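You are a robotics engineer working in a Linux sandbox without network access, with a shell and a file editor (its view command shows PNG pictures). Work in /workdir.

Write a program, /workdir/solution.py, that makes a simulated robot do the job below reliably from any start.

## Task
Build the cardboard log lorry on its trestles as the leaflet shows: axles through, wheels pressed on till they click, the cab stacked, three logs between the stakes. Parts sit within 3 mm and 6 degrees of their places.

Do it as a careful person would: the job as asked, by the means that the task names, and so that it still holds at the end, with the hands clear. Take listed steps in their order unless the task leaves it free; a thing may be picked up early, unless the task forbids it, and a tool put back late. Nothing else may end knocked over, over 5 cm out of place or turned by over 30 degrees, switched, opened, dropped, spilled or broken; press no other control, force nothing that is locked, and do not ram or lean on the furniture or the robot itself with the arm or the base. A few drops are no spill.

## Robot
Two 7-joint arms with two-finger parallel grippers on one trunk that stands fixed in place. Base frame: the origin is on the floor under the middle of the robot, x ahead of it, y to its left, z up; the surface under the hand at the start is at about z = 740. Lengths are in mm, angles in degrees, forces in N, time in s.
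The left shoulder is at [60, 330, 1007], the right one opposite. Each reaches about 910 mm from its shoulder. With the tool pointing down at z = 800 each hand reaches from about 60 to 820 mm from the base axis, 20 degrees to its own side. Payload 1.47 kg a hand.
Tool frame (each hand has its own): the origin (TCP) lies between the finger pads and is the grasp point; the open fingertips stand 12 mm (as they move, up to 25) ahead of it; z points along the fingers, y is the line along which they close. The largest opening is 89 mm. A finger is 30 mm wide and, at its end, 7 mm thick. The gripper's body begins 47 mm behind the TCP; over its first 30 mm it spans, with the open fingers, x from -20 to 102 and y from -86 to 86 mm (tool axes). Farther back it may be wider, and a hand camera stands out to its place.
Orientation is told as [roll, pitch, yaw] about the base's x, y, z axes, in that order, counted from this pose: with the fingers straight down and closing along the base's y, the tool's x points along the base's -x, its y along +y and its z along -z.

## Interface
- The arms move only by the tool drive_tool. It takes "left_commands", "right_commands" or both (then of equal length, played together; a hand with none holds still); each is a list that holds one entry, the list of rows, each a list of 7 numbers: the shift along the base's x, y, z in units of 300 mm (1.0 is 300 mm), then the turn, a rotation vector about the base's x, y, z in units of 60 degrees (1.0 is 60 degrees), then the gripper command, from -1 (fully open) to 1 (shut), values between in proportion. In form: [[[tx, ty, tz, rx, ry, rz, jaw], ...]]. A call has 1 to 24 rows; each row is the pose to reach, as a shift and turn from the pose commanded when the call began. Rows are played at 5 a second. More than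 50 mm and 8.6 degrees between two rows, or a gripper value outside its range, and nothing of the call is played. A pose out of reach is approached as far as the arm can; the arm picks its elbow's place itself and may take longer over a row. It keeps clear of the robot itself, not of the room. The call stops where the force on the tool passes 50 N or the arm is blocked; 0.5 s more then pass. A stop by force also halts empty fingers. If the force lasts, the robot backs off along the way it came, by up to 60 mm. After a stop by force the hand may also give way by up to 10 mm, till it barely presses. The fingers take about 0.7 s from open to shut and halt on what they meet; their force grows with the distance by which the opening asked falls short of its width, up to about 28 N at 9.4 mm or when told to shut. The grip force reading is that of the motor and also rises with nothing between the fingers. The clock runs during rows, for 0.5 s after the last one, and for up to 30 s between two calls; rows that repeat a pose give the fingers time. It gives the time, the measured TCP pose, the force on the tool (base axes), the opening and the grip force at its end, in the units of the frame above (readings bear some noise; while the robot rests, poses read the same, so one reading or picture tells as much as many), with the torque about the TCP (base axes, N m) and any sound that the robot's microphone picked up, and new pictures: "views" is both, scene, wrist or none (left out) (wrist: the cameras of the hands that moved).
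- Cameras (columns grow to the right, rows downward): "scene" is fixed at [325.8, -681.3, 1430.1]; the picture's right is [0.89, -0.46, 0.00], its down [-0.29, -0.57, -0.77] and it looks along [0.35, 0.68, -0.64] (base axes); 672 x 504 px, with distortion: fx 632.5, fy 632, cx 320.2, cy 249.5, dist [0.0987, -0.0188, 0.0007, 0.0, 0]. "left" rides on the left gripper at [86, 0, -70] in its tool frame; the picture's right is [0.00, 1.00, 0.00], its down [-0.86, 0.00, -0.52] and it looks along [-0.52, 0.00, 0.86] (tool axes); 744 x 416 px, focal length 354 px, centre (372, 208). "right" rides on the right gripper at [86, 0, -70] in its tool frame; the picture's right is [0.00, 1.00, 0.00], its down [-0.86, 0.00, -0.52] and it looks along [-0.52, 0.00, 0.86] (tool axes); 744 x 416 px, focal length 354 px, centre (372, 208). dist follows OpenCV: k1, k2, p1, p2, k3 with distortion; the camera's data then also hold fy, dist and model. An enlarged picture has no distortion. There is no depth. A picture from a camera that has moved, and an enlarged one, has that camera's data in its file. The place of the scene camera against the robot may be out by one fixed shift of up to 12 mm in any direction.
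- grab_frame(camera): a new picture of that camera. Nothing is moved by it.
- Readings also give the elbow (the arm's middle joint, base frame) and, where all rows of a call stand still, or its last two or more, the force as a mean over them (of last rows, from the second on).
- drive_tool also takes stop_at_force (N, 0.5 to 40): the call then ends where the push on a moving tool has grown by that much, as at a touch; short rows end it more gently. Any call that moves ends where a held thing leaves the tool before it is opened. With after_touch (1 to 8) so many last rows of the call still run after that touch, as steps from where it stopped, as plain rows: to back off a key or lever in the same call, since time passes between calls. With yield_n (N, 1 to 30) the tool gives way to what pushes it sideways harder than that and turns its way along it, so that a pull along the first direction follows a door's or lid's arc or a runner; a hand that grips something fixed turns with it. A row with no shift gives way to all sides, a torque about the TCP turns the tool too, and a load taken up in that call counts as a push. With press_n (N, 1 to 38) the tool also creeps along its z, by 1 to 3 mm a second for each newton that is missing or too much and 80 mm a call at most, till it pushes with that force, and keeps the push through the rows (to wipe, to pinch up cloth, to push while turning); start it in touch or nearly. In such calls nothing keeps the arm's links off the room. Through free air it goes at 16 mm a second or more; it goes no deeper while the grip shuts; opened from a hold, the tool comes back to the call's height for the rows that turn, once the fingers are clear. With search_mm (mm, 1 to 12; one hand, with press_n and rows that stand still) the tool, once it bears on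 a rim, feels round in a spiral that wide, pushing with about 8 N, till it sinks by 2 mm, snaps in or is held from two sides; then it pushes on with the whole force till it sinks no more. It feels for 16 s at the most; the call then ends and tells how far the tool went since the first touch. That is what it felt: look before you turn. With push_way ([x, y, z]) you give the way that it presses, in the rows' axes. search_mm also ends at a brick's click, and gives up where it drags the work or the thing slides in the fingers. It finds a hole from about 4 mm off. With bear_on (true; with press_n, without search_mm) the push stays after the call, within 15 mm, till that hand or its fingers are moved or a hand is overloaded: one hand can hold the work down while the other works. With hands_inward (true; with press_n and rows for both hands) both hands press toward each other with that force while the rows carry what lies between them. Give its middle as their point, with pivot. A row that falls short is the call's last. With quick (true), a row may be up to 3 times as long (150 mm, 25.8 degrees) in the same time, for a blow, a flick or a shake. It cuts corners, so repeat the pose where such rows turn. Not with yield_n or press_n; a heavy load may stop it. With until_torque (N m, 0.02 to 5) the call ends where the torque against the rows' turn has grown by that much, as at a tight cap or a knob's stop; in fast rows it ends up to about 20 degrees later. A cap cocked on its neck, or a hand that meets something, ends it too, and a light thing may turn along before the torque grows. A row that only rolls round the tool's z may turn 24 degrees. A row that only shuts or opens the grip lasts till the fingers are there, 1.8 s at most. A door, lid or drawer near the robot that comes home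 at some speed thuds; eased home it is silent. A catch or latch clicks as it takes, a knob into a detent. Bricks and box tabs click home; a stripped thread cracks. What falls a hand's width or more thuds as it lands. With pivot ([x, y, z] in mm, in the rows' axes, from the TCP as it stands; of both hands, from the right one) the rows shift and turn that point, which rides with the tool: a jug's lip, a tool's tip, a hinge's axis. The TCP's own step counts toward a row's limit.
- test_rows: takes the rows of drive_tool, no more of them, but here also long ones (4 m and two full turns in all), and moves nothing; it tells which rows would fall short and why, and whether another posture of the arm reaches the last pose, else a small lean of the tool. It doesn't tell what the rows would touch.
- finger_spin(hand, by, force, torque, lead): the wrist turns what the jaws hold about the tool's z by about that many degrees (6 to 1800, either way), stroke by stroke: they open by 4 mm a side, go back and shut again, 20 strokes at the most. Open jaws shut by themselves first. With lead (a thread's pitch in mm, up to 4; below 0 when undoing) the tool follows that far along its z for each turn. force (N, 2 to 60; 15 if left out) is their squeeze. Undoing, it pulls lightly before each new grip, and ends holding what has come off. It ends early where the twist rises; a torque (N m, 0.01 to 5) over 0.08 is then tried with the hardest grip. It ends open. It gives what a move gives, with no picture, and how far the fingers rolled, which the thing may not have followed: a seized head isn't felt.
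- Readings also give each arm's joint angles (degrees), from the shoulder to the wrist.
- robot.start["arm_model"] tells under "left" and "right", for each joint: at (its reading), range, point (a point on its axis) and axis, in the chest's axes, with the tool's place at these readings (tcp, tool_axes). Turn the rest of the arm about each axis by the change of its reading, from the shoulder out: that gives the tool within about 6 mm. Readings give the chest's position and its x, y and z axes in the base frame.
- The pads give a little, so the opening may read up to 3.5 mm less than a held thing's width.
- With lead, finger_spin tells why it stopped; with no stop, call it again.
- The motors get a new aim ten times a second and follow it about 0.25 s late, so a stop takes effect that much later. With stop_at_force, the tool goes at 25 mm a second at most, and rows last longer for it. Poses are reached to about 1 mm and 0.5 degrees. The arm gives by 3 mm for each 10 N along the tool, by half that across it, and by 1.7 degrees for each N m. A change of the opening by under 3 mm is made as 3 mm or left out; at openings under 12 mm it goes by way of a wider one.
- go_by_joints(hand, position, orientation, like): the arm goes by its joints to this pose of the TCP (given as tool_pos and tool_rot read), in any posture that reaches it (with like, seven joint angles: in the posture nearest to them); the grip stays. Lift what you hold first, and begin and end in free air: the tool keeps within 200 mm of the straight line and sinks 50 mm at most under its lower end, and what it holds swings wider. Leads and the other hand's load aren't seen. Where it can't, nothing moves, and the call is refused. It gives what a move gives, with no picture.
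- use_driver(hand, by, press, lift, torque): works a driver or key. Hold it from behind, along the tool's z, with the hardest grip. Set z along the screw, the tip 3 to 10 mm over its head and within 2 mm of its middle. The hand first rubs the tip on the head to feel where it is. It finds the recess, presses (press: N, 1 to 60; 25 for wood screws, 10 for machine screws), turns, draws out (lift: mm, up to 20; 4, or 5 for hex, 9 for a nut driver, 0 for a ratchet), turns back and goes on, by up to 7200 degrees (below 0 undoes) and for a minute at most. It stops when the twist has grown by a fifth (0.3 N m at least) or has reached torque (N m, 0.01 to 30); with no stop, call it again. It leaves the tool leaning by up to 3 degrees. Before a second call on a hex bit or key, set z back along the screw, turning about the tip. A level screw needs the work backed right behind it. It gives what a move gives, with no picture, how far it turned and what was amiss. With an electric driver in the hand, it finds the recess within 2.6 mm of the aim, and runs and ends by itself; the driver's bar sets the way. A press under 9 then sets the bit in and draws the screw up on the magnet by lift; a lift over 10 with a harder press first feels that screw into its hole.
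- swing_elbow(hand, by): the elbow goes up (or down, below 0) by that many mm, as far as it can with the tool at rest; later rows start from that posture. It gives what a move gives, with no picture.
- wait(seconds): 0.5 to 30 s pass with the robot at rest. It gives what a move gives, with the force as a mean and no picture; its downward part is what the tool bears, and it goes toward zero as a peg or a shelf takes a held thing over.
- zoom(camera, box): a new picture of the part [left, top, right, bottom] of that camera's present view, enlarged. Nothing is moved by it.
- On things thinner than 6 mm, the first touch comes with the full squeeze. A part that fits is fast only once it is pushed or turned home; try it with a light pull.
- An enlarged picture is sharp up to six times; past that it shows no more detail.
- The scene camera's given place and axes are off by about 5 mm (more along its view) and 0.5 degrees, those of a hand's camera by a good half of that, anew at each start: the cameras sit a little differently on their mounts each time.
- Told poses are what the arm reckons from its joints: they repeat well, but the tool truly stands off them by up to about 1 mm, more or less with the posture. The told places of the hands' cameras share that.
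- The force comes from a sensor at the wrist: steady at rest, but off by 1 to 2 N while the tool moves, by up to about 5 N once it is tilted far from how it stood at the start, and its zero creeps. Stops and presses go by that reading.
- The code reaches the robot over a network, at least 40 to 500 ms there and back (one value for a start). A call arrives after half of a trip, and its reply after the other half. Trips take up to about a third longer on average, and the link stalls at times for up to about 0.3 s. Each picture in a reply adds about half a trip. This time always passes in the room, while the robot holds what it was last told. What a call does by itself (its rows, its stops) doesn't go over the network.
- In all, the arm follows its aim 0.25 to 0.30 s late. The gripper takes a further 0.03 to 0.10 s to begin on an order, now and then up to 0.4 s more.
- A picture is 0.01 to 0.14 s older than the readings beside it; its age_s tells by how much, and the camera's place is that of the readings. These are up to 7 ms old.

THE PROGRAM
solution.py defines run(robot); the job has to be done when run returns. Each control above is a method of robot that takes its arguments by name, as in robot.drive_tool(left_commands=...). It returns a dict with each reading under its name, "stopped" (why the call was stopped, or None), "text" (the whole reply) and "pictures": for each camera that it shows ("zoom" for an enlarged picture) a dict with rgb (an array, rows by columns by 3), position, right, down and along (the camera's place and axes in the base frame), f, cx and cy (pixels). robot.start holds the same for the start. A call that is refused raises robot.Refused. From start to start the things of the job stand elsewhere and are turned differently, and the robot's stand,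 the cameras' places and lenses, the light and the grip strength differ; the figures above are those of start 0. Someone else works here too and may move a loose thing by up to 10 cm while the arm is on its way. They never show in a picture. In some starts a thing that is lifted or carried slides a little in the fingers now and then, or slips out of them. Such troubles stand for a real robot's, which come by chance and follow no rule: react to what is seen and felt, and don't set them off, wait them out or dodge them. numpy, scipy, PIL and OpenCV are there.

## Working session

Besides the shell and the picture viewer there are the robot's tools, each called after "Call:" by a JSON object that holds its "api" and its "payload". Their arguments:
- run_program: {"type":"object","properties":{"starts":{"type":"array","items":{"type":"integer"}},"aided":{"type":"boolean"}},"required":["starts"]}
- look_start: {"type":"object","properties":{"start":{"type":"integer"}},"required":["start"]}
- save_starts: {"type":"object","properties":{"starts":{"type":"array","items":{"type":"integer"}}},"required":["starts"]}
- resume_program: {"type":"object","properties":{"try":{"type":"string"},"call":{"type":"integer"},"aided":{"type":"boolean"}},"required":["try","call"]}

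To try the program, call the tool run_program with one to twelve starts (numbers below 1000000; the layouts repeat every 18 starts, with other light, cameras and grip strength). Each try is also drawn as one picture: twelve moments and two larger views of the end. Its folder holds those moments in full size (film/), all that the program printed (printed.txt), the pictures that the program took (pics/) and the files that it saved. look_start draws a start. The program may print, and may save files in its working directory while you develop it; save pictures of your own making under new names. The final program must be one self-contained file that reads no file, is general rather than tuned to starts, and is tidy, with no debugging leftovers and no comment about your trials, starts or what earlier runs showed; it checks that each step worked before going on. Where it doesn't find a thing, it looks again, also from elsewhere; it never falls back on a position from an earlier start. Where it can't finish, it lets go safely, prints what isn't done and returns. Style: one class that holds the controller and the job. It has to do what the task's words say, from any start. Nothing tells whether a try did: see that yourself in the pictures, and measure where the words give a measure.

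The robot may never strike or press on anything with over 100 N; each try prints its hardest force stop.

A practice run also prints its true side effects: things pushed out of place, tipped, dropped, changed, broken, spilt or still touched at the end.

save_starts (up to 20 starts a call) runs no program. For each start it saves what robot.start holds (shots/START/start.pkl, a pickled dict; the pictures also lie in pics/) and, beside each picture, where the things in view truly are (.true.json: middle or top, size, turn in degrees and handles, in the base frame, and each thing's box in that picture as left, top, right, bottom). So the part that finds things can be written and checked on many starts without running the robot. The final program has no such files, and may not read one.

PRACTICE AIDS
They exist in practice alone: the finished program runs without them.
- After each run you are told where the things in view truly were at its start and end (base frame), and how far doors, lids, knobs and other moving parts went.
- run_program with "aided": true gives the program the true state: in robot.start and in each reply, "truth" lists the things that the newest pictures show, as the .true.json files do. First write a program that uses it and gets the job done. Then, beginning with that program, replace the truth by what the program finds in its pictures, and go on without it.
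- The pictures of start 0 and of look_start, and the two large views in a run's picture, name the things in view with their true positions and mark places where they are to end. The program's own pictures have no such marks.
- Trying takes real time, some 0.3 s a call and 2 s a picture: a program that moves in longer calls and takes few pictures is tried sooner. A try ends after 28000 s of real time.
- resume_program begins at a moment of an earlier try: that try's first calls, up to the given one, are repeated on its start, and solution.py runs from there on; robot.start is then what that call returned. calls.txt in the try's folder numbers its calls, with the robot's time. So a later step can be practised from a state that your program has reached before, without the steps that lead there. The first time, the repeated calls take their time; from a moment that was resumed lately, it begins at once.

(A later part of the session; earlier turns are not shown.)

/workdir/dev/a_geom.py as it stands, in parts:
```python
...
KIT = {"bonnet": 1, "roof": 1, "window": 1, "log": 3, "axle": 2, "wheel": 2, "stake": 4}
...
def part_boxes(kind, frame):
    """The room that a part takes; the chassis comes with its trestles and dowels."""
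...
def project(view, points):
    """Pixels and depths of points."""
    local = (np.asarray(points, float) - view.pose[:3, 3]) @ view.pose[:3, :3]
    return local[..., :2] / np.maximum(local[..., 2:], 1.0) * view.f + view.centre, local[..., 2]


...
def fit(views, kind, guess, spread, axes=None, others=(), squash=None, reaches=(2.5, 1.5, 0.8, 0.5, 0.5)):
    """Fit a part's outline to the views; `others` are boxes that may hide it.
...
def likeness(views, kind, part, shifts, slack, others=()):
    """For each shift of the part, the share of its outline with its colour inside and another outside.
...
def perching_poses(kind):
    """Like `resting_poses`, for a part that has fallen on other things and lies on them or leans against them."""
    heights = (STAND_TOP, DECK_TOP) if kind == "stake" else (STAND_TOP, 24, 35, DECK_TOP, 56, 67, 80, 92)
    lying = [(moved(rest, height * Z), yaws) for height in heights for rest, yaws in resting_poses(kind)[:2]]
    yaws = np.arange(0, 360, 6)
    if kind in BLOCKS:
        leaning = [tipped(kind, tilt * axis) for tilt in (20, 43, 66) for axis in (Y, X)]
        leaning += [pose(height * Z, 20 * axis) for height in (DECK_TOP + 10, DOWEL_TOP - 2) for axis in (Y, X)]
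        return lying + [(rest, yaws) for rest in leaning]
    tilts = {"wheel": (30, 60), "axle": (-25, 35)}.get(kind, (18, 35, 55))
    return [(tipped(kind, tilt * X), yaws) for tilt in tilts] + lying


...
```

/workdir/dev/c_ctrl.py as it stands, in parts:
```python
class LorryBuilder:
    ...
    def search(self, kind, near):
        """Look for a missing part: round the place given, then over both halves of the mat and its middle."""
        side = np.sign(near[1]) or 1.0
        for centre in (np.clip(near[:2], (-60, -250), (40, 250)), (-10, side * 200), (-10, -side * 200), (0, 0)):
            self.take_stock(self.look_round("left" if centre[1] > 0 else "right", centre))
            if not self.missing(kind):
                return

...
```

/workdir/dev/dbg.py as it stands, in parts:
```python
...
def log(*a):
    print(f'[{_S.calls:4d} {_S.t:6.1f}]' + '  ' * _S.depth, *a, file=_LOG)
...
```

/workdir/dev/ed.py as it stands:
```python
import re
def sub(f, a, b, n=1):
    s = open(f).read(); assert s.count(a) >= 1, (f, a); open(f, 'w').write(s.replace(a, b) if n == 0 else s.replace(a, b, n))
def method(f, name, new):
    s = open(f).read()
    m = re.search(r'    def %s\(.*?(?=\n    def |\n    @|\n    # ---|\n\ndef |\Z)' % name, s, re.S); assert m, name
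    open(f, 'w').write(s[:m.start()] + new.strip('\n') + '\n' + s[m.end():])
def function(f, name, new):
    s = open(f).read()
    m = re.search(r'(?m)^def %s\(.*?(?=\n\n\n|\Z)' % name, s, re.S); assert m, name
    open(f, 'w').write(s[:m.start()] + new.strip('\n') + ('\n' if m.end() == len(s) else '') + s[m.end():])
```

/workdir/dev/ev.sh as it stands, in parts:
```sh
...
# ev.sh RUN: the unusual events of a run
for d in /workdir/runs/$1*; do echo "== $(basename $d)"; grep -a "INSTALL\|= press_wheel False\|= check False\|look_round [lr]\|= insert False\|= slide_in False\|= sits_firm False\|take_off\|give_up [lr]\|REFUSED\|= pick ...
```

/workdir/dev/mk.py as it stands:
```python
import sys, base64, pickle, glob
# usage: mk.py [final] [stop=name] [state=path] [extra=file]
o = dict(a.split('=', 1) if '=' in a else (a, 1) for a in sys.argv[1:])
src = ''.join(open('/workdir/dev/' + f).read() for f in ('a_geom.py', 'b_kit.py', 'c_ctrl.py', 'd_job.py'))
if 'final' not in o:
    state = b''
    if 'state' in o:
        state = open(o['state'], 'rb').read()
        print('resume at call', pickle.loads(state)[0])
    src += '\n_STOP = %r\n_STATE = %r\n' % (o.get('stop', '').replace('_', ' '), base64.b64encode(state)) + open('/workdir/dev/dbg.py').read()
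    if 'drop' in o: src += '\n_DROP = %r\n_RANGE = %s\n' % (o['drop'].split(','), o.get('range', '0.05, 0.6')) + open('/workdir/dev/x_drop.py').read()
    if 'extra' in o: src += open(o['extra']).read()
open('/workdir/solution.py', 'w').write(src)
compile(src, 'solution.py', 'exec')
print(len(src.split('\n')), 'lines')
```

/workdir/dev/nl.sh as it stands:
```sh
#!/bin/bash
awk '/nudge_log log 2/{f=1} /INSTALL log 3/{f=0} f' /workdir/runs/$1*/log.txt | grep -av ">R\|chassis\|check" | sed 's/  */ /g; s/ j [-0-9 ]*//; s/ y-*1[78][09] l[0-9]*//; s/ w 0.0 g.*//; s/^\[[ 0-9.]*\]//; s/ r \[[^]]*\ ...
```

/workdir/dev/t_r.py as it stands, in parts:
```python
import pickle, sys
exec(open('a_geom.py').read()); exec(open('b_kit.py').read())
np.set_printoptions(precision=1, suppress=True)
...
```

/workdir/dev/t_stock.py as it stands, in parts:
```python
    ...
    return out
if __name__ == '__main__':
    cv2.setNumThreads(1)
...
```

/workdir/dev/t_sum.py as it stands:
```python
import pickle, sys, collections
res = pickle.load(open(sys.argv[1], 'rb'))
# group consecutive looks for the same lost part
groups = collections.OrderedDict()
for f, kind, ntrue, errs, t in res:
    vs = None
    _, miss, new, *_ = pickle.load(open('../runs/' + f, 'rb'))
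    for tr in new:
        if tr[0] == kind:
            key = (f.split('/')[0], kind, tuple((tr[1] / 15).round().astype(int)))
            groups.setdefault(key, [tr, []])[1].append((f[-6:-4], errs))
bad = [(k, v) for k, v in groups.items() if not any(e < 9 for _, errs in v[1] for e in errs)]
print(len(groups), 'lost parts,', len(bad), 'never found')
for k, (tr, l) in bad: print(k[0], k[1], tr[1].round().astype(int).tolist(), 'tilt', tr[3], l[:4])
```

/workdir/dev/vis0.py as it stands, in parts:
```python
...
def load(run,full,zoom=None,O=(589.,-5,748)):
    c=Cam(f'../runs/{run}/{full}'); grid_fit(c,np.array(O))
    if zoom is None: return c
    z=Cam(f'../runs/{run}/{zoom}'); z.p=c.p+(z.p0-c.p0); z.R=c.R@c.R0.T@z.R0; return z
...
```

```bash
cd /workdir/dev; while pgrep -f geom_new >/dev/null; do sleep 5; done; cat /tmp/res_new.txt; python t_sum.py /tmp/res_new.pkl; python - <<'EOF'
import pickle
a, b = (pickle.load(open('/tmp/res_%s.pkl' % n, 'rb')) for n in ('old', 'new'))
cls = lambda e: (sum(x < 9 for x in e), sum(x >= 9 for x in e))
for x, y in zip(a, b):
    if cls(x[3]) != cls(y[3]): print(x[0], x[1], x[2], x[3], '->', y[3])
EOF
```

```text
Still running in the background as job /tmp/bash_jobs.1000/1b2f7c2f015f (pid 13708).
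```

```bash
cat /tmp/bash_jobs.1000/1b2f7c2f015f/stdout
```

```text
255 good 180 false 26 none 59 max t 74
106 lost parts, 2 never found
024_start3 roof [-53, -152, 54] tilt 0 [('12', [])]
024_start3 axle [97, 38, 21] tilt 90 [('33', [])]
024_start3/stock11.pkl stake 2 [196] -> [164, 196]
024_start3/stock33.pkl stake 3 [0, 0, 6] -> [0, 212, 0]
026_start11/stock19.pkl stake 1 [] -> [112]
```

```bash
cd /workdir/dev; python - <<'EOF'
from ed import *
sub('a_geom.py', ".get(kind, (18, 35, 55))", ".get(kind, (18, 35))")
EOF
python mk.py drop=axle,wheel,bonnet,window,roof,stake_1,stake_3,log range=0.1,0.8; sed -i "s/'stake_1', 'stake_3'/'stake 1', 'stake 3'/" ../solution.py; grep -a "^_DROP" ../solution.py
```

```text
2004 lines
_DROP = ['axle', 'wheel', 'bonnet', 'window', 'roof', 'stake 1', 'stake 3', 'log']
```

Call:
{"api": "run_program", "payload": {"starts": [70,73,75,78], "aided": true}}

```text
start 70: the program ran to its end; ended at 1386 s after 857 calls; force stops 0; side effects: none; picture: runs/051_start70/film.png
truly, at the start (base frame, mm): wheel axle middle [559.0, 97.0, 770.0], turned -91.0 degrees; wheel axle middle [634.0, 97.0, 770.0], turned -91.0 degrees; bonnet middle [696.0, -367.0, 758.0], turned 124.0 degrees; window block middle [397.0, -356.0, 758.0], turned 6.0 degrees; cab roof middle [469.0, -375.0, 760.0], turned -90.0 degrees; stake middle [487.0, -230.0, 773.0], turned -90.0 degrees; stake middle [487.0, -274.0, 773.0], turned -90.0 degrees; stake middle [443.0, -230.0, 773.0], turned -90.0 degrees; stake middle [443.0, -274.0, 773.0], turned -90.0 degrees; log middle [467.0, 195.0, 761.0], turned -90.0 degrees; log middle [467.0, 130.0, 761.0], turned -90.0 degrees; log middle [467.0, 65.0, 761.0], turned -90.0 degrees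; wheel middle [559.0, -264.0, 770.0], turned 110.0 degrees; wheel middle [634.0, -264.0, 770.0], turned 110.0 degrees; lorry chassis middle [564.0, -105.0, 803.0], turned -90.0 degrees; lorry board middle [539.0, -105.0, 763.0], turned -90.0 degrees
truly, at the end (base frame, mm): wheel axle middle [626.0, -105.0, 771.0], turned 0.0 degrees; wheel axle middle [502.0, -105.0, 771.0], turned -180.0 degrees; bonnet middle [499.0, -104.0, 804.0], turned -90.0 degrees; window block middle [511.0, -105.0, 825.0], turned 89.0 degrees; cab roof middle [511.0, -104.0, 839.0], turned -90.0 degrees; stake middle [568.0, -79.0, 807.0], turned -29.0 degrees; stake middle [636.0, -130.0, 807.0], turned 90.0 degrees; stake middle [635.0, -80.0, 807.0], turned -80.0 degrees; stake middle [568.0, -130.0, 807.0], turned -81.0 degrees; log middle [501.0, 132.0, 761.0], turned -152.0 degrees; log middle [602.0, -93.0, 803.0], turned -91.0 degrees; log middle [602.0, -116.0, 803.0], turned -90.0 degrees; wheel middle [626.0, -144.0, 771.0], turned -180.0 degrees; lorry chassis middle [564.0, -104.0, 803.0], turned -90.0 degrees; lorry board middle [539.0, -105.0, 763.0], turned -90.0 degrees
The lorry is built.

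start 73: the program ran to its end; ended at 2115 s after 1077 calls; force stops 0; side effects: none; picture: runs/051_start73/film.png
truly, at the start (base frame, mm): wheel axle middle [509.0, 147.0, 770.0], turned -94.0 degrees; wheel axle middle [584.0, 147.0, 770.0], turned -94.0 degrees; bonnet middle [625.0, -147.0, 759.0], turned 154.0 degrees; window block middle [575.0, -321.0, 758.0], turned 89.0 degrees; cab roof middle [419.0, -325.0, 760.0], turned -90.0 degrees; stake middle [437.0, -180.0, 773.0], turned -90.0 degrees; stake middle [437.0, -224.0, 773.0], turned -90.0 degrees; stake middle [393.0, -180.0, 773.0], turned -90.0 degrees; stake middle [393.0, -224.0, 773.0], turned -90.0 degrees; log middle [417.0, 245.0, 761.0], turned -90.0 degrees; log middle [417.0, 180.0, 761.0], turned -90.0 degrees; log middle [417.0, 115.0, 761.0], turned -90.0 degrees; wheel middle [509.0, -214.0, 770.0], turned 164.0 degrees; wheel middle [584.0, -214.0, 770.0], turned 164.0 degrees; lorry chassis middle [514.0, -55.0, 803.0], turned -90.0 degrees; lorry board middle [489.0, -55.0, 763.0], turned -90.0 degrees
truly, at the end (base frame, mm): wheel axle middle [510.0, 140.0, 770.0], turned -1.0 degrees; wheel axle middle [576.0, -56.0, 771.0], turned 0.0 degrees; bonnet middle [450.0, -56.0, 804.0], turned -90.0 degrees; window block middle [462.0, -56.0, 825.0], turned 90.0 degrees; cab roof middle [501.0, -47.0, 838.0], turned -98.0 degrees; stake middle [516.0, -32.0, 807.0], turned -147.0 degrees; stake middle [585.0, -32.0, 807.0], turned -80.0 degrees; stake middle [518.0, -81.0, 807.0], turned -90.0 degrees; stake middle [585.0, -81.0, 807.0], turned -80.0 degrees; log middle [552.0, -48.0, 802.0], turned -90.0 degrees; log middle [551.0, -68.0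, 802.0], turned -90.0 degrees; log middle [555.0, -59.0, 835.0], turned -95.0 degrees; wheel middle [509.0, -214.0, 770.0], turned 0.0 degrees; wheel middle [576.0, -96.0, 771.0], turned 0.0 degrees; lorry chassis middle [514.0, -56.0, 803.0], turned -90.0 degrees; lorry board middle [489.0, -55.0, 763.0], turned -90.0 degrees
Not done: front axle, front wheel, log 3

start 75: the program ran to its end; ended at 1751 s after 885 calls; force stops 0; side effects: none; picture: runs/051_start75/film.png
truly, at the start (base frame, mm): wheel axle middle [509.0, 147.0, 770.0], turned -93.0 degrees; wheel axle middle [584.0, 147.0, 770.0], turned -93.0 degrees; bonnet middle [552.0, -144.0, 759.0], turned 59.0 degrees; window block middle [610.0, -270.0, 758.0], turned 113.0 degrees; cab roof middle [419.0, -325.0, 760.0], turned -90.0 degrees; stake middle [437.0, -180.0, 773.0], turned -90.0 degrees; stake middle [437.0, -224.0, 773.0], turned -90.0 degrees; stake middle [393.0, -180.0, 773.0], turned -90.0 degrees; stake middle [393.0, -224.0, 773.0], turned -90.0 degrees; log middle [417.0, 245.0, 761.0], turned -90.0 degrees; log middle [417.0, 180.0, 761.0], turned -90.0 degrees; log middle [417.0, 115.0, 761.0], turned -90.0 degrees; wheel middle [509.0, -214.0, 770.0], turned 158.0 degrees; wheel middle [584.0, -214.0, 770.0], turned 158.0 degrees; lorry chassis middle [514.0, -55.0, 803.0], turned -90.0 degrees; lorry board middle [489.0, -55.0, 763.0], turned -90.0 degrees
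truly, at the end (base frame, mm): wheel axle middle [451.0, -55.0, 771.0], turned -180.0 degrees; wheel axle middle [644.0, -11.0, 780.0], turned 81.0 degrees; bonnet middle [450.0, -55.0, 804.0], turned -90.0 degrees; window block middle [461.0, -55.0, 825.0], turned 90.0 degrees; cab roof middle [461.0, -55.0, 839.0], turned -90.0 degrees; stake middle [518.0, -30.0, 807.0], turned -129.0 degrees; stake middle [585.0, -80.0, 807.0], turned -98.0 degrees; stake middle [585.0, -30.0, 807.0], turned -85.0 degrees; stake middle [517.0, -79.0, 807.0], turned -81.0 degrees; log middle [551.0, -43.0, 803.0], turned -90.0 degrees; log middle [552.0, -67.0, 803.0], turned -90.0 degrees; log middle [552.0, -55.0, 818.0], turned -90.0 degrees; wheel middle [483.0, -178.0, 757.0], turned 146.0 degrees; wheel middle [452.0, -94.0, 771.0], turned 0.0 degrees; lorry chassis middle [513.0, -55.0, 803.0], turned -90.0 degrees; lorry board middle [489.0, -55.0, 763.0], turned -90.0 degrees
Not done: rear axle, rear wheel

start 78: the program ran to its end; ended at 1531 s after 873 calls; force stops 0; side effects: none; picture: runs/051_start78/film.png
truly, at the start (base frame, mm): wheel axle middle [559.0, 197.0, 770.0], turned -93.0 degrees; wheel axle middle [634.0, 197.0, 770.0], turned -93.0 degrees; bonnet middle [695.0, -232.0, 758.0], turned -83.0 degrees; window block middle [593.0, -236.0, 758.0], turned -39.0 degrees; cab roof middle [469.0, -275.0, 760.0], turned -90.0 degrees; stake middle [487.0, -130.0, 773.0], turned -90.0 degrees; stake middle [487.0, -174.0, 773.0], turned -90.0 degrees; stake middle [443.0, -130.0, 773.0], turned -90.0 degrees; stake middle [443.0, -174.0, 773.0], turned -90.0 degrees; log middle [467.0, 295.0, 761.0], turned -90.0 degrees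; log middle [467.0, 230.0, 761.0], turned -90.0 degrees; log middle [467.0, 165.0, 761.0], turned -90.0 degrees; wheel middle [559.0, -164.0, 770.0], turned 155.0 degrees; wheel middle [634.0, -164.0, 770.0], turned 155.0 degrees; lorry chassis middle [564.0, -5.0, 803.0], turned -90.0 degrees; lorry board middle [539.0, -5.0, 763.0], turned -90.0 degrees
truly, at the end (base frame, mm): wheel axle middle [502.0, -5.0, 771.0], turned -179.0 degrees; wheel axle middle [626.0, -5.0, 771.0], turned -179.0 degrees; bonnet middle [500.0, -6.0, 804.0], turned -90.0 degrees; window block middle [512.0, -6.0, 825.0], turned -90.0 degrees; cab roof middle [512.0, -6.0, 839.0], turned -89.0 degrees; stake middle [569.0, -29.0, 807.0], turned -154.0 degrees; stake middle [636.0, 20.0, 807.0], turned -87.0 degrees; stake middle [568.0, 19.0, 807.0], turned -84.0 degrees; stake middle [636.0, -28.0, 807.0], turned 121.0 degrees; log middle [602.0, -6.0, 820.0], turned 91.0 degrees; log middle [603.0, -16.0, 802.0], turned -89.0 degrees; log middle [602.0, 4.0, 803.0], turned -90.0 degrees; wheel middle [627.0, -44.0, 771.0], turned 1.0 degrees; wheel middle [503.0, -45.0, 771.0], turned -179.0 degrees; lorry chassis middle [564.0, -5.0, 803.0], turned -89.0 degrees; lorry board middle [539.0, -5.0, 763.0], turned -90.0 degrees
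The lorry is built.
```

```bash
cd /workdir/dev; f(){ awk "/INSTALL $2/{f=1} /INSTALL $3|END cpu/{f=0} f" ../runs/051_start$1/log.txt | grep -av "park\|vantage\|look_round\|locate" | grep -av "^\[[ 0-9.]*\] *>" | sed 's/  */ /g; s/ cpu [0-9.]*//' | cut -c1-${4:-190}; }; f 70 "log 3" xx | head -70
```

```text
[ 819 1318.1] ==== INSTALL log 3
[ 819 1318.1] pick log[-72.1 300. 13. ] plan(left 0.3 w20 room 9.2 pick y180 l0 put y-180 l0)
[ 822 1321.9] fit#138 log at [-72.21 299.73 12.95] d [-0.16 -0.3 -0.01] r [-0. -0.12 -0.01] q 0.98 n 65
[ 826 1327.2] = pick True
[ 826 1327.2] insert left log 3
[ 829 1337.6] DROP log [-38.94 224.75 123.88] 15 38
[ 832 1342.9] = insert False
[ 832 1342.9] give_up left log 3
[ 832 1342.9] let_go left fitted
[ 834 1345.6] check left log 3
[ 836 1345.6] fit#139 chassis at [24.49 0.43 0.07] d [-0.11 0.06 0.07] r [-0. -0.05 -0.09] q 0.79 n 71
[ 837 1345.6] fit#140 log at [ 61.54 -1.27 105.42] d [-0.37 -0.43 0.07] r [0. 0.08 0.19] q 0.06 n 4
[ 843 1359.9] fit#141 chassis at [24.64 0.35 -0.15] d [ 0.15 -0.08 -0.15] r [-0.03 -0.01 0.03] q 0.86 n 173
[ 843 1359.9] fit#142 log at [60.78 1.28 73.57] d [-1.84 0.82 1.82] r [ 0. -0.3 -0.47] q 0.53 n 64
[ 843 1359.9] offset log [0.82 1.84 1.82] 2.71 mm 0.6 deg
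[ 843 1359.9] = check True
[ 843 1359.9] = give_up True
[ 843 1359.9] check left log 3
[ 845 1359.9] fit#143 chassis at [24.69 0.55 -0. ] d [ 0.05 0.2 -0. ] r [-0.01 -0.02 0. ] q 1.00 n 98
[ 846 1359.9] fit#144 log at [61.17 1.22 73.69] d [ 0.34 -0.24 -0.03] r [-0. -0.1 0.18] q 0.40 n 25
[ 853 1376.5] fit#145 chassis at [24.63 0.38 -0.18] d [-0.06 -0.17 -0.18] r [-0.03 -0.01 -0.01] q 0.85 n 170
[ 853 1376.5] fit#146 log at [60.85 1.29 73.55] d [-1.76 0.82 1.81] r [ 0. -0.27 -0.47] q 0.52 n 62
[ 853 1376.5] offset log [0.82 1.76 1.82] 2.66 mm 0.5 deg
[ 853 1376.5] = check True
[ 856 1383.1] gbj None [15.3, -11.7, 2.8, 129.6, 0.5, 61.8, -82.5] [447.8, 202.6, 966.2]
```

```bash
cd /workdir/dev; cat > cq.py <<'EOF'
import re, glob, sys, collections
out = collections.defaultdict(list)
for d in sorted(sum((glob.glob('/workdir/runs/%s*' % a) for a in sys.argv[1:]), [])):
    try: L = open(d + '/log.txt', errors='ignore').read().split('\n')
    except Exception: continue
    seat = None
    for l in L:
        m = re.search(r'\] +check \w+ (.*)', l)
        if m: seat, q, n = m.group(1), None, 0
        m = re.search(r'fit#\d+ (\w+) at.* q ([\d.]+) n (\d+)', l)
        if m and seat and m.group(1) != 'chassis': q = (float(m.group(2)), int(m.group(3))); n += 1
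        if '= check True' in l and seat:
            out[(seat if 'log' in seat else re.sub(r'front |rear | \d', '', seat), n)].append(q[0]); seat = None
for k, v in sorted(out.items()): print(k, len(v), sorted(v)[:8])
EOF
python cq.py 03[4-9] 047 051; f(){ awk "/INSTALL $2/{f=1} /INSTALL $3|END cpu/{f=0} f" ../runs/051_start$1/log.txt | grep -av "park\|vantage\|look_round\|locate" | grep -av "^\[[ 0-9.]*\] *>" | sed 's/  */ /g; s/ cpu [0-9.]*//; s/^\[ *\([0-9]*\) [0-9.]*\]/\1/' | cut -c1-${4:-150}; }; f 73 "roof" "stake 1" | head -40
```

```text
('axle', 1) 31 [0.55, 0.57, 0.57, 0.58, 0.58, 0.59, 0.6, 0.6]
('axle', 2) 1 [0.86]
('bonnet', 1) 17 [0.58, 0.6, 0.6, 0.61, 0.62, 0.66, 0.67, 0.67]
('log 1', 1) 17 [0.6, 0.62, 0.66, 0.67, 0.67, 0.68, 0.72, 0.72]
('log 2', 1) 20 [0.58, 0.62, 0.83, 0.88, 0.89, 0.89, 0.89, 0.9]
('log 2', 2) 1 [0.84]
('log 3', 1) 18 [0.71, 0.76, 0.77, 0.79, 0.81, 0.81, 0.83, 0.85]
('log 3', 2) 2 [0.52, 0.53]
('roof', 1) 17 [0.7, 0.71, 0.72, 0.72, 0.73, 0.79, 0.8, 0.8]
('stake', 1) 68 [0.69, 0.75, 0.76, 0.76, 0.77, 0.78, 0.78, 0.78]
('window', 1) 17 [0.63, 0.63, 0.65, 0.65, 0.67, 0.67, 0.73, 0.73]
509 ==== INSTALL roof
509 pick roof[ -70. -270. 7.8] plan(right 0.8 w44 room 7.4 pick y90 l0 put y89 l0)
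512 fit#44 roof at [ -70.09 -270.02 8.06] d [-0.05 -0.01 0.21] r [ 0.37 -0.23 0. ] q 1.00 n 118
516 = pick True
516 insert right roof
517 DROP roof [ -70.6 -270.21 117.36] 8 34
520 = insert False
520 give_up right roof
520 let_go right fitted
522 check right roof
524 fit#45 chassis at [24.74 -0.1 -0.09] d [-0.02 -0.01 -0.09] r [-0.01 -0. 0.04] q 0.89 n 350
526 fit#46 roof at [-26.44 -1.34 108.66] d [ 0.87 -1.49 0.28] r [ 0.31 -0.13 0. ] q 0.11 n 25
538 fit#47 chassis at [24.85 -0.16 -0.07] d [ 0.11 -0.06 -0.07] r [ 0. -0.04 -0.06] q 0.96 n 719
538 fit#48 roof at [-26.87 3.26 88.76] d [0.34 2.9 1.47] r [-0.02 0.72 -0.55] q 0.19 n 88
538 forget roof[-27.2 0.4 87.3]
538 = give_up False
538 search roof [ -48.67 -134.55 71.1 ]
548 TRUE ['roof'] [('roof', [-72.0, -271.0, 12.0], -89.0, 0)]
548 find roof 3.0s [([-72.3, -270.3, 7.8], 0.8, 0.6)]
548 = search None
548 pick roof[ -72.3 -270.3 7.8] plan(right 0.8 w44 room 5.2 pick y91 l1 put y89 l0)
551 fit#49 roof at [ -72.79 -270.6 7.78] d [-0.49 -0.26 -0.05] r [ 0.32 -0.17 -0.03] q 1.00 n 118
555 = pick True
555 insert right roof
558 measure right
562 fit#50 held roof at [-26.83 0.55 107.39] d [ 0.12 -0.2 0.18] r [0.27 0.5 0.07] q 0.98 n 185 0.4s
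562 fit#51 chassis at [24.74 -0.04 -0.13] d [-0.1 0.12 -0.13] r [-0. -0.03 0.02] q 0.91 n 354
562 = measure list2
562 slide_in right [-27.4 0.5 114.2] [-0. -0. 1.] 7.90 5.00
567 = slide_in True
567 let_go right fitted
569 = insert True
569 check right roof
571 fit#52 chassis at [24.67 -0.08 -0.13] d [-0.07 -0.03 -0.13] r [-0.03 -0.07 0.11] q 0.89 n 346
573 fit#53 roof at [-27.75 0.04 86.73] d [-0.32 -0.34 -0.48] r [-0.08 -0. -0.04] q 0.72 n 169
573 offset roof [-0.32 -0.34 -0.48] 0.67 mm 0.1 deg
573 = check True
```

```bash
cd /workdir/dev; cat > f.sh <<'EOF'
#!/bin/bash
awk "/INSTALL $2/{f=1} /INSTALL $3|END cpu/{f=0} f" /workdir/runs/$1/log.txt | grep -av "park\|vantage\|look_round\|locate\|chassis at" | grep -av "^\[[ 0-9.]*\] *>" | sed 's/  */ /g; s/ cpu [0-9.]*//; s/^\[ *\([0-9]*\) [0-9.]*\]/\1/' | cut -c1-${4:-150}
EOF
chmod +x f.sh; ./f.sh 051_start73 "front axle" "rear axle" | head -60; echo; ./f.sh 051_start75 "rear axle" "front wheel" | head -40
```

```text
20 ==== INSTALL front axle
20 plan_aside bonnet[ 130.9 -102.9 -0.4]
20 = plan_aside plan(right 1.1 w56 room 10.3 pick y64 l0 put y90 l0)
20 set_aside bonnet[ 130.9 -102.9 -0.4] plan(right 1.1 w56 room 10.3 pick y64 l0 put y90 l0)
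20 pick bonnet[ 130.9 -102.9 -0.4] plan(right 1.1 w56 room 10.3 pick y64 l0 put y90 l0)
23 fit#1 bonnet at [ 130.94 -102.62 -0.47] d [-0. 0.32 -0.03] r [-0.12 0.13 -0.11] q 1.00 n 149
27 = pick True
27 put_back right
27 lay_down right list1
30 let_go right loose
32 = lay_down True
32 = set_aside True
32 pick axle[ 95.1 241.2 21.6] plan(left 3.5 w44 room 4.4 pick y90 l45 put y90 l45)
35 fit#2 axle at [ 95.03 241.33 21.91] d [-0.04 0.12 0.31] r [-0.32 0. -0.06] q 0.92 n 115
39 = pick True
39 insert left front axle
40 DROP axle [ 14.98 173.89 83.46] 13 21
43 = insert False
43 give_up left front axle
43 put_back left
43 lose left
43 let_go left loose
44 forget axle[-37.8 128.7 63.5]
45 forget axle[-37.8 128.7 63.5]
45 = give_up False
45 search axle [ 28.65 193.96 49.11]
55 TRUE ['axle'] [('axle', [3.0, 130.0, 22.0], 11.0, 90)]
55 find axle 6.8s [([-4.6, 168.7, 21.7], 10.5, 0.2)]
55 = search None
55 pick axle[ 20. 241.2 21.7] plan(left 6.8 w44 room 3.1 pick y90 l45 put y90 l45)
58 fit#3 axle at [ 18.84 241.41 21.93] d [-1.21 0.23 0.27] r [-0.33 -0.01 1.49] q 0.93 n 113
62 = pick True
62 insert left front axle
65 = insert False
65 give_up left front axle
65 put_back left
65 lay_down left list1
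68 let_go left loose
70 = lay_down True
70 forget axle[ 20.3 241.4 22. ]
70 = give_up False
70 search axle [ -8.75 194.18 58.73]
79 TRUE ['axle'] [('axle', [20.0, 202.0, 22.0], 89.0, 90)]
79 find axle 5.5s [([20.7, 240.7, 21.7], -0.1, 0.1)]
79 = search None
79 pick axle[ 20.7 240.7 21.7] plan(left 6.7 w44 room 3.8 pick y90 l45 put y90 l45)
82 fit#4 axle at [ 20.47 240.87 21.94] d [-0.19 0.2 0.23] r [-0.42 0. -0.01] q 0.91 n 104
86 = pick True
86 insert left front axle
89 = insert False
89 give_up left front axle
89 put_back left
89 lay_down left list1
92 let_go left loose
94 = lay_down True
94 forget axle[ 20.8 240.6 22.3]
94 = give_up False
94 search axle [ -8.11 194.19 58.43]
103 TRUE ['axle'] [('axle', [21.0, 200.0, 21.0], 88.0, 90)]
103 find axle 4.7s [([21.2, 239.6, 21.6], -0.8, 0.2)]

173 ==== INSTALL rear axle
173 search axle [86.64 40.38 23.74]
182 TRUE ['axle'] [('axle', [154.0, 43.0, 31.0], 82.0, 66)]
182 find axle 29.8s []
192 TRUE ['axle'] [('axle', [154.0, 44.0, 31.0], 82.0, 66)]
192 find axle 18.2s []
195 gbj None [9.3, -23.9, 3.3, 139.8, 1.0, 64.2, -88.2] [398.3, 254.1, 968.8]
203 TRUE ['axle'] [('axle', [154.0, 42.0, 31.0], 82.0, 66)]
203 find axle 12.9s []
214 TRUE ['axle'] [('axle', [154.0, 42.0, 31.0], 82.0, 66)]
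214 find axle 24.7s []
214 = search None
214 FAILED no axle was found
```

```bash
cd /workdir/dev; ./f.sh 051_start73 "stake 1" "stake 2" 140 | grep -av "^[0-9]* =\|measure\|slide_in\|insert" | head -50; ls ../runs/051_start75/stock*; cat sv.py | head -30
```

```text
573 pick stake[ -52. -125. 25.] plan(right 0.1 w6 room 19.3 pick y80 l0 put y90 l0)
576 fit#54 stake at [ -52.34 -124.98 24.96] d [-0.31 -0.02 -0.03] r [0. 0.07 0. ] q 0.79 n 59
581 DROP stake [ -52.2 -125.65 141.76] 9 30
584 give_up right stake 1
584 let_go right fitted
586 check right stake 1
590 fit#56 stake at [27.5 23.95 80.74] d [-0.57 -0.38 -0.04] r [-0.04 0.05 -0. ] q 0.02 n 3
603 fit#58 stake at [28.73 23.95 57.49] d [-0.2 0.33 -0.19] r [-0.29 -0.02 -0. ] q 0.12 n 30
603 forget stake[28.9 23.6 57.7]
603 search stake [-11.96 -50.18 70.37]
613 TRUE ['stake'] [('stake', [-52.0, -125.0, 25.0], -154.0, 0)]
613 find stake 1.2s [([-51.9, -124.9, 25.2], -0.0, 89.9)]
613 pick stake[ -51.9 -124.9 25.2] plan(right 0.1 w6 room 19.6 pick y100 l0 put y110 l0)
616 fit#59 stake at [ -52.46 -125.11 25.15] d [-0.57 -0.2 -0.03] r [ 0.04 -0.15 0. ] q 0.76 n 57
626 fit#60 held stake at [30.76 23.94 82.15] d [0.53 0. 0.51] r [ 0.01 -0.35 -0. ] q 0.92 n 68 0.3s
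631 let_go right fitted
633 check right stake 1
637 fit#63 stake at [28.45 24.88 59.2 ] d [-0.14 0.77 1.44] r [0.39 0.4 0. ] q 0.89 n 110
637 offset stake [-0.14 1.44 -0.77] 1.64 mm 0.6 deg
../runs/051_start75/stock01.pkl
../runs/051_start75/stock02.pkl
../runs/051_start75/stock03.pkl
../runs/051_start75/stock04.pkl
../runs/051_start75/stock05.pkl
../runs/051_start75/stock06.pkl
../runs/051_start75/stock07.pkl
../runs/051_start75/stock08.pkl
../runs/051_start75/stock09.pkl
../runs/051_start75/stock10.pkl
../runs/051_start75/stock11.pkl
../runs/051_start75/stock12.pkl
../runs/051_start75/stock13.pkl
../runs/051_start75/stock14.pkl
../runs/051_start75/stock15.pkl
../runs/051_start75/stock16.pkl
../runs/051_start75/stock17.pkl
../runs/051_start75/stock18.pkl
../runs/051_start75/stock19.pkl
../runs/051_start75/stock20.pkl
../runs/051_start75/stock21.pkl
../runs/051_start75/stock22.pkl
import sys, pickle, cv2, numpy as np
exec(open('a_geom.py').read())
def crop(v, p, mm=70, size=300):
    u, z = project(v, np.array(p, float)); h = mm * v.f / z
    M = np.array([[size / 2 / h, 0, size / 2 - u[0] * size / 2 / h], [0, size / 2 / h, size / 2 - u[1] * size / 2 / h]])
    return cv2.warpAffine(v.rgb, M, (size, size), flags=cv2.INTER_CUBIC)
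rows = []
for a in sys.argv[1:]:
    run, n, kind = a.split(':')
    vs, miss, new, *_ = pickle.load(open(f'../runs/{run}/stock{int(n):02d}.pkl', 'rb'))
    p = [t for t in new if t[0] == kind][0][1]
    print(a, p.round(), len(vs))
    ims = [crop(v, p) for v in vs][:4]
    rows.append(np.hstack(ims + [0 * ims[0]] * (4 - len(ims))))
cv2.imwrite('m.jpg', np.vstack(rows)[..., ::-1])
```

```bash
cd /workdir/dev; ./f.sh 051_start73 "log 1" "xx" 130 | grep -a "INSTALL\|DROP\|TRUE\|find\|pick\|take_off\|offset\|FAILED\|= check\|held" | head -60; grep -a "DROP axle\|TRUE \['axle" ../runs/051_start75/log.txt | cut -c1-130 | head -4; python sv.py 051_start75:2:axle 051_start75:5:axle
```

```text
747 ==== INSTALL log 1
747 pick log[-72. 170. 12.9] plan(left 0.6 w20 room 9.1 pick y180 l0 put y-180 l0)
754 = pick True
756 DROP log [-23.32 105.04 126.21] 15 29
783 TRUE ['log'] [('log', [-30.0, 100.0, 10.0], -91.0, 90)]
783 find log 1.4s [([-30.0, 99.8, 10.2], 89.4, 0.1)]
783 pick log[-72. 235. 13.] plan(left 1.0 w20 room 9.3 pick y180 l0 put y-180 l0)
790 = pick True
796 fit#90 held log at [ 61.64 -10.27 105.59] d [ 0.23 -0.06 -0.71] r [ 0.08 -0.04 0.05] q 0.93 n 96 0.5s
804 fit#92 held log at [62.74 -9.85 55.87] d [ 0.01 0. -0.29] r [-0. 0.11 0.06] q 0.89 n 80 0.4s
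814 offset log [-0.16 0.1 0.27] 0.33 mm 0.0 deg
814 = check True
814 ==== INSTALL log 2
814 pick log[-72.1 300. 13. ] plan(left 3.5 w20 room 9.2 pick y180 l0 put y-180 l10)
821 = pick True
822 DROP log [-68.18 288.56 121.69] 9 36
851 TRUE ['log'] [('log', [-65.0, 286.0, 19.0], -90.0, 90)]
851 find log 1.7s [([-65.6, 286.4, 18.9], 90.3, 0.1)]
851 pick log[-65.6 286.4 18.9] plan(left 4.0 w20 room 8.7 pick y-180 l0 put y-180 l10)
858 = pick True
863 fit#116 held log at [ 60.74 9.82 104.55] d [-0.77 0.02 0.3 ] r [-0.02 -0.13 0.27] q 0.87 n 95 0.4s
871 fit#118 held log at [62.61 10.62 63.9 ] d [-0.27 -0.01 -0.09] r [ 0.01 0.03 -0.07] q 0.90 n 63 0.4s
913 offset log [-0.04 -0.17 0.36] 0.40 mm 0.4 deg
913 = check True
913 ==== INSTALL log 3
913 pick log[-30. 99.8 10.2] plan(left 23.8 w20 room 1.6 pick y179 l0 put y179 l0)
920 = pick True
922 DROP log [ -6.79 75.62 124.46] 12 23
949 TRUE ['log'] [('log', [-7.0, 73.0, 10.0], -89.0, 90)]
949 find log 1.5s [([-6.9, 73.5, 10.1], 90.5, 0.1)]
949 pick log[-6.9 73.5 10.1] plan(left 30.3 w20 room 2.5 pick y0 l10 put y0 l0)
957 = pick True
962 fit#138 held log at [ 62.53 -0.59 104.53] d [ 0.55 0.1 -0.7 ] r [0.02 0.11 0.17] q 0.86 n 71 0.4s
970 fit#144 held log at [67.43 -1.13 88.77] d [ -4.94 -0.13 -10.8 ] r [-0.02 14.8 -0.21] q 0.69 n 47 0.3s
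975 fit#150 held log at [ 64.44 -1.16 116.68] d [ 3.34 -0.05 -1.7 ] r [ 0.01 -0.86 -0.05] q 0.86 n 59 0.4s
983 fit#156 held log at [63.46 -0.98 93.87] d [-3.41 0.12 -9.29] r [-0. 10.42 0.14] q 0.97 n 58 0.4s
1010 TRUE ['log'] [('log', [66.0, -4.0, 86.0], -95.0, 74)]
1010 find log 12.2s []
1020 TRUE ['log'] [('log', [67.0, -4.0, 87.0], -95.0, 74)]
1020 find log 9.8s []
1030 TRUE ['log'] [('log', [65.0, -4.0, 87.0], -95.0, 74)]
1030 find log 10.0s [([34.4, -0.5, 92.9], 75.3, 1.2)]
1030 pick log[34.4 -0.5 92.9] plan(right 1.2 w20 room 5.1 pick y165 l1 put y180 l0)
1033 = pick False
1042 TRUE ['log'] [('log', [66.0, -4.0, 87.0], -95.0, 74)]
1042 find log 12.8s []
1052 TRUE ['log'] [('log', [65.0, -4.0, 87.0], -95.0, 74)]
1052 find log 10.6s []
1062 TRUE ['log'] [('log', [68.0, -3.0, 87.0], -95.0, 74)]
1062 find log 11.6s []
1074 TRUE ['log'] [('log', [66.0, -4.0, 87.0], -95.0, 74)]
1074 find log 13.4s []
1074 FAILED no log was found
[  52  121.4]   DROP axle [ 24.33 181.64  83.79] 12 21
[  67  149.3]   TRUE ['axle'] [('axle', [152.0, 48.0, 31.0], 86.0, 65)]
[  77  184.8]   TRUE ['axle'] [('axle', [153.0, 49.0, 32.0], 86.0, 65)]
[  88  219.4]   TRUE ['axle'] [('axle', [151.0, 47.0, 32.0], 86.0, 65)]
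051_start75:2:axle [153.  49.  32.] 4
051_start75:5:axle [152.  48.  32.] 4
```

View /workdir/dev/m.jpg

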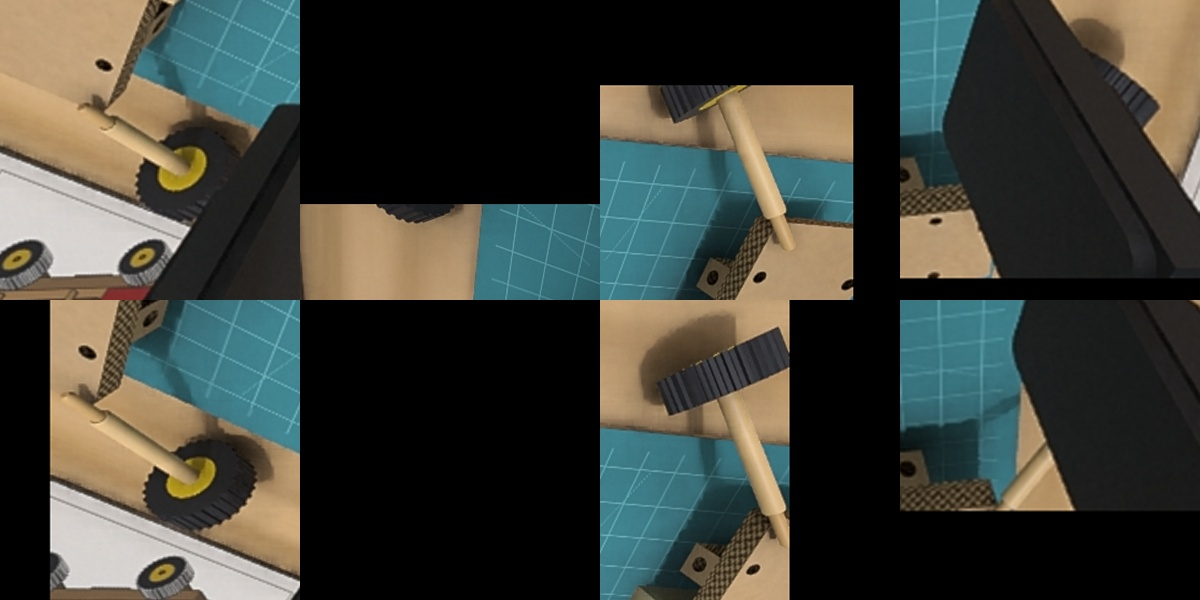

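```bash
cd /workdir/runs/051_start73; awk '/INSTALL log 3/{f=1} f' log.txt | grep -a "^\[ *9\(1[3-9]\|2[0-5]\|49\|5[0-9]\|6[0-2]\)" | grep -a ">L\|pick" | sed 's/  */ /g; s/ j [-0-9 ]*//; s/ err \[[^]]*\]//' | cut -c1-120; python - <<'EOF'
import pickle, glob, cv2, numpy as np
exec(open('/workdir/dev/a_geom.py').read())
def crop(v, p, mm=110, size=300):
    u, z = project(v, np.array(p, float)); h = mm * v.f / z
    M = np.array([[size / 2 / h, 0, size / 2 - u[0] * size / 2 / h], [0, size / 2 / h, size / 2 - u[1] * size / 2 / h]])
    return cv2.warpAffine(v.rgb, M, (size, size), flags=cv2.INTER_CUBIC)
rows = []
fs = sorted(glob.glob('stock*.pkl'))
for f in fs:
    vs, miss, new, *_ = pickle.load(open(f, 'rb'))
    if 'log' in miss and len(rows) < 4:
        print(f, [(t[0], t[1].round()) for t in new]); rows.append(np.hstack([crop(v, (0, 20, 60)) for v in vs][:4]))
cv2.imwrite('/workdir/dev/m.jpg', np.vstack(rows[2:4])[..., ::-1])
EOF
```

```text
[ 913 1704.4] pick log[-30. 99.8 10.2] plan(left 23.8 w20 room 1.6 pick y179 l0 put y179 l0)
[ 914 1710.3] >L8 [-71.59 101.34 76.1 ] y180 l0 F [ 0.3 -0.4 0.3] w 43.5 g 0.0
[ 917 1713.1] >L1 [-72.14 98.9 55.3 ] y180 l0 F [ 0.2 -0.7 0.3] w 28.4 g 0.2
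[ 918 1715.0] >L5 [-72.14 100.12 32. ] y180 l0 F [ 0.4 -0.5 0.2] w 28.4 g 0.0.0 
[ 919 1716.3] >L1 [-72.24 100.32 31.8 ] y179 l0 F [ 0.4 -0.3 0.3] w 19.7 g 6.2
[ 920 1718.2] >L5 [-72.45 100.6 50. ] y179 l0 F [ 0.3 -0.9 -0.1] w 19.7 g 6.2.0 
[ 920 1718.2] = pick True cpu 0.3
[ 922 1727.8] >L12 [-48.89 75.89 146.28] y179 l0 F [ 0.4 -0.7 0.3] w 19.7 g 5.7
[ 923 1729.2] >L3 [-25.61 50.27 146.16] y179 l0 F [ 0.1 -1. 0.4] w 28.1 g 0.1
[ 924 1730.5] >L1 [-25.71 50.57 146.06] y179 l0 F [ 0. -0.8 0.5] w 15.9 g 0.0
[ 925 1733.0] >L7 [ 20.77 1.95 125.43] y179 l0 F [ 0.1 -0.8 -0.1] w 15.9 g 0.1
[ 949 1778.0] pick log[-6.9 73.5 10.1] plan(left 30.3 w20 room 2.5 pick y0 l10 put y0 l0)
[ 950 1787.4] >L24 [ 27.93 102.83 184.68] y90 l7 F [ 0.6 -0.6 0.4] w 44.0 g 0.0
[ 951 1791.2] >L15 [34.9 82.27 75.35] y1 l10 F [ 0.7 -1. 0.6] w 44.0 g 0.0
[ 954 1794.1] >L1 [35.32 82.07 55.04] y0 l10 F [ 0.7 -1.1 0. ] w 28.9 g 0.1
[ 955 1796.0] >L5 [35.12 78.14 30.85] y0 l11 F [ 1.1 -0.3 0.8] w 28.9 g 0.1.0 
[ 956 1797.3] >L1 [34.52 77.44 30.25] y0 l10 F [ 0.7 -0.8 0.5] w 20.0 g 5.3
[ 957 1799.2] >L5 [34.04 76.96 48.55] y0 l10 F [ 0.4 -0.9 0.7] w 20.0 g 5.2.0 
[ 957 1799.2] = pick True cpu 0.4
[ 958 1802.3] >L7 [105.5 -0.35 125.1 ] y0 l0 F [ 0.2 -0.6 -0.3] w 20.0 g 5.6
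stock17.pkl [('log', array([-30., 100.,  10.]))]
stock18.pkl [('log', array([-65., 286.,  19.]))]
stock19.pkl [('log', array([-7., 73., 10.]))]
stock20.pkl [('log', array([66., -4., 86.]))]
```

View /workdir/dev/m.jpg

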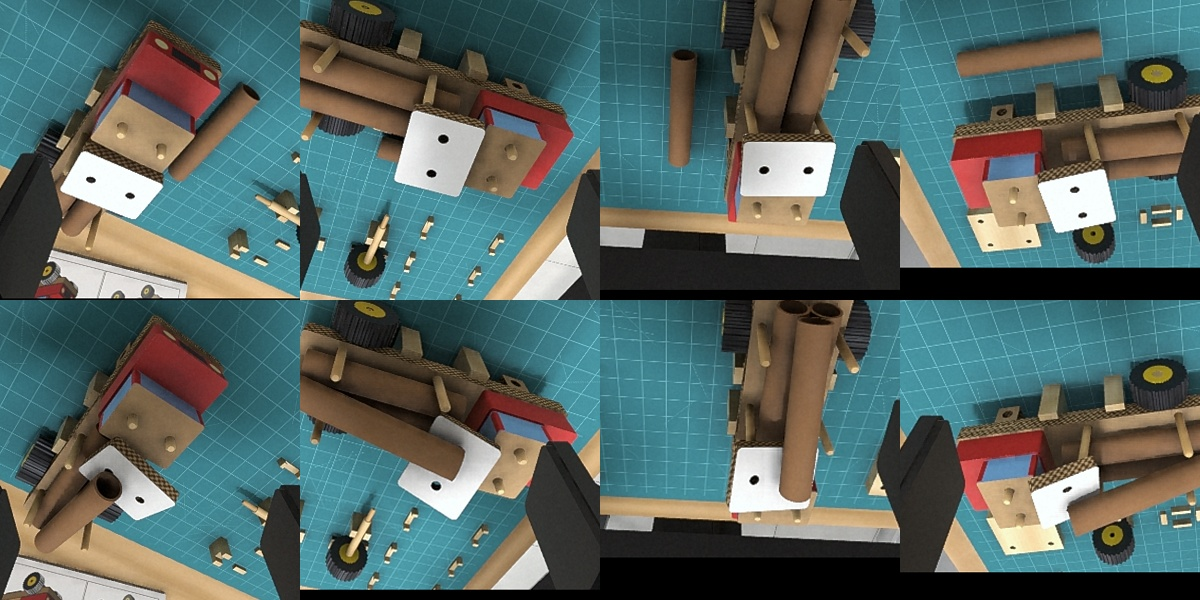

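```bash
cd /workdir/dev; cat > t_gone.py <<'EOF'
import pickle, sys, glob, collections
from multiprocessing import Pool
exec(open('a_geom.py').read()); exec(open('b_kit.py').read())
def one(f):
    vs, miss, new, chassis, parts, holders, world = pickle.load(open(f, 'rb'))
    for v in vs: v.rgb = v.rgb.astype(np.float32)
    out = []
    for part in parts:
        if part.state != 'fitted': continue
        things = [s for p in [chassis] + parts if p.state != 'held' and p is not part for s in part_boxes(p.kind, p.pose)]
        (score,), points = likeness(vs, part.kind, part.pose, np.zeros((1, 3)), 1.5, things)
        _, share, count = fit(vs, part.kind, part.pose, (2, 2, 1, 1, 1, 1), others=things, reaches=(3, 2, 1.2, 0.7, 0.5))
        out.append((part.kind, round(float(score), 2), round(share, 2), points, f[8:].replace('stock', '').replace('.pkl', '')))
    return out
if __name__ == '__main__':
    cv2.setNumThreads(1)
    res = sum(Pool().map(one, sorted(glob.glob('../runs/05*/stock*.pkl') + glob.glob('../runs/026*/stock*.pkl')), 1), [])
    for kind in KIT:
        r = [x[1:] for x in res if x[0] == kind and x[3] > 120]
        print(kind, len(r), 'median', np.median([x[:2] for x in r], axis=0), sorted(r, key=lambda x: x[1])[:12 if kind == 'roof' else 4])
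EOF
python t_gone.py
```

```text
bonnet 86 median [0.56 0.8 ] [(0.41, 0.58, 344, '026_start11/12'), (0.42, 0.58, 318, '026_start11/14'), (0.36, 0.59, 350, '026_start11/13'), (0.47, 0.59, 296, '051_start70/11')]
roof 52 median [1.  0.9] [(0.1, 0.19, 212, '051_start73/25'), (0.06, 0.2, 218, '051_start73/21'), (0.05, 0.2, 244, '051_start73/22'), (0.05, 0.2, 242, '051_start73/24'), (0.15, 0.21, 442, '051_start73/20'), (0.06, 0.21, 460, '051_start73/23'), (0.05, 0.23, 472, '051_start73/26'), (0.04, 0.3, 472, '051_start73/19'), (1.0, 0.54, 360, '051_start70/09'), (1.0, 0.71, 472, '051_start70/08'), (1.0, 0.77, 190, '026_start7/15'), (0.97, 0.77, 254, '026_start7/21')]
window 25 median [0.41 0.48] [(0.2, 0.22, 394, '026_start11/22'), (0.2, 0.3, 268, '026_start11/23'), (0.24, 0.31, 414, '026_start11/21'), (0.22, 0.36, 424, '026_start11/24')]
log 29 median [0.73 0.7 ] [(0.61, 0.23, 178, '051_start73/20'), (0.49, 0.31, 186, '051_start73/23'), (0.55, 0.31, 170, '051_start73/26'), (0.68, 0.37, 126, '051_start73/21')]
axle 123 median [0.53 0.71] [(0.36, 0.53, 180, '026_start11/13'), (0.51, 0.53, 130, '026_start17/06'), (0.57, 0.53, 164, '026_start17/15'), (0.35, 0.54, 172, '026_start11/18')]
wheel 145 median [0.69 0.71] [(0.2, 0.19, 244, '051_start75/14'), (0.39, 0.48, 260, '051_start75/17'), (0.67, 0.54, 268, '026_start11/16'), (0.59, 0.55, 258, '026_start11/19')]
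stake 143 median [0.9  0.87] [(0.44, 0.33, 224, '051_start73/23'), (0.43, 0.34, 224, '051_start73/26'), (0.56, 0.38, 212, '051_start73/26'), (0.38, 0.4, 220, '051_start73/20')]
```

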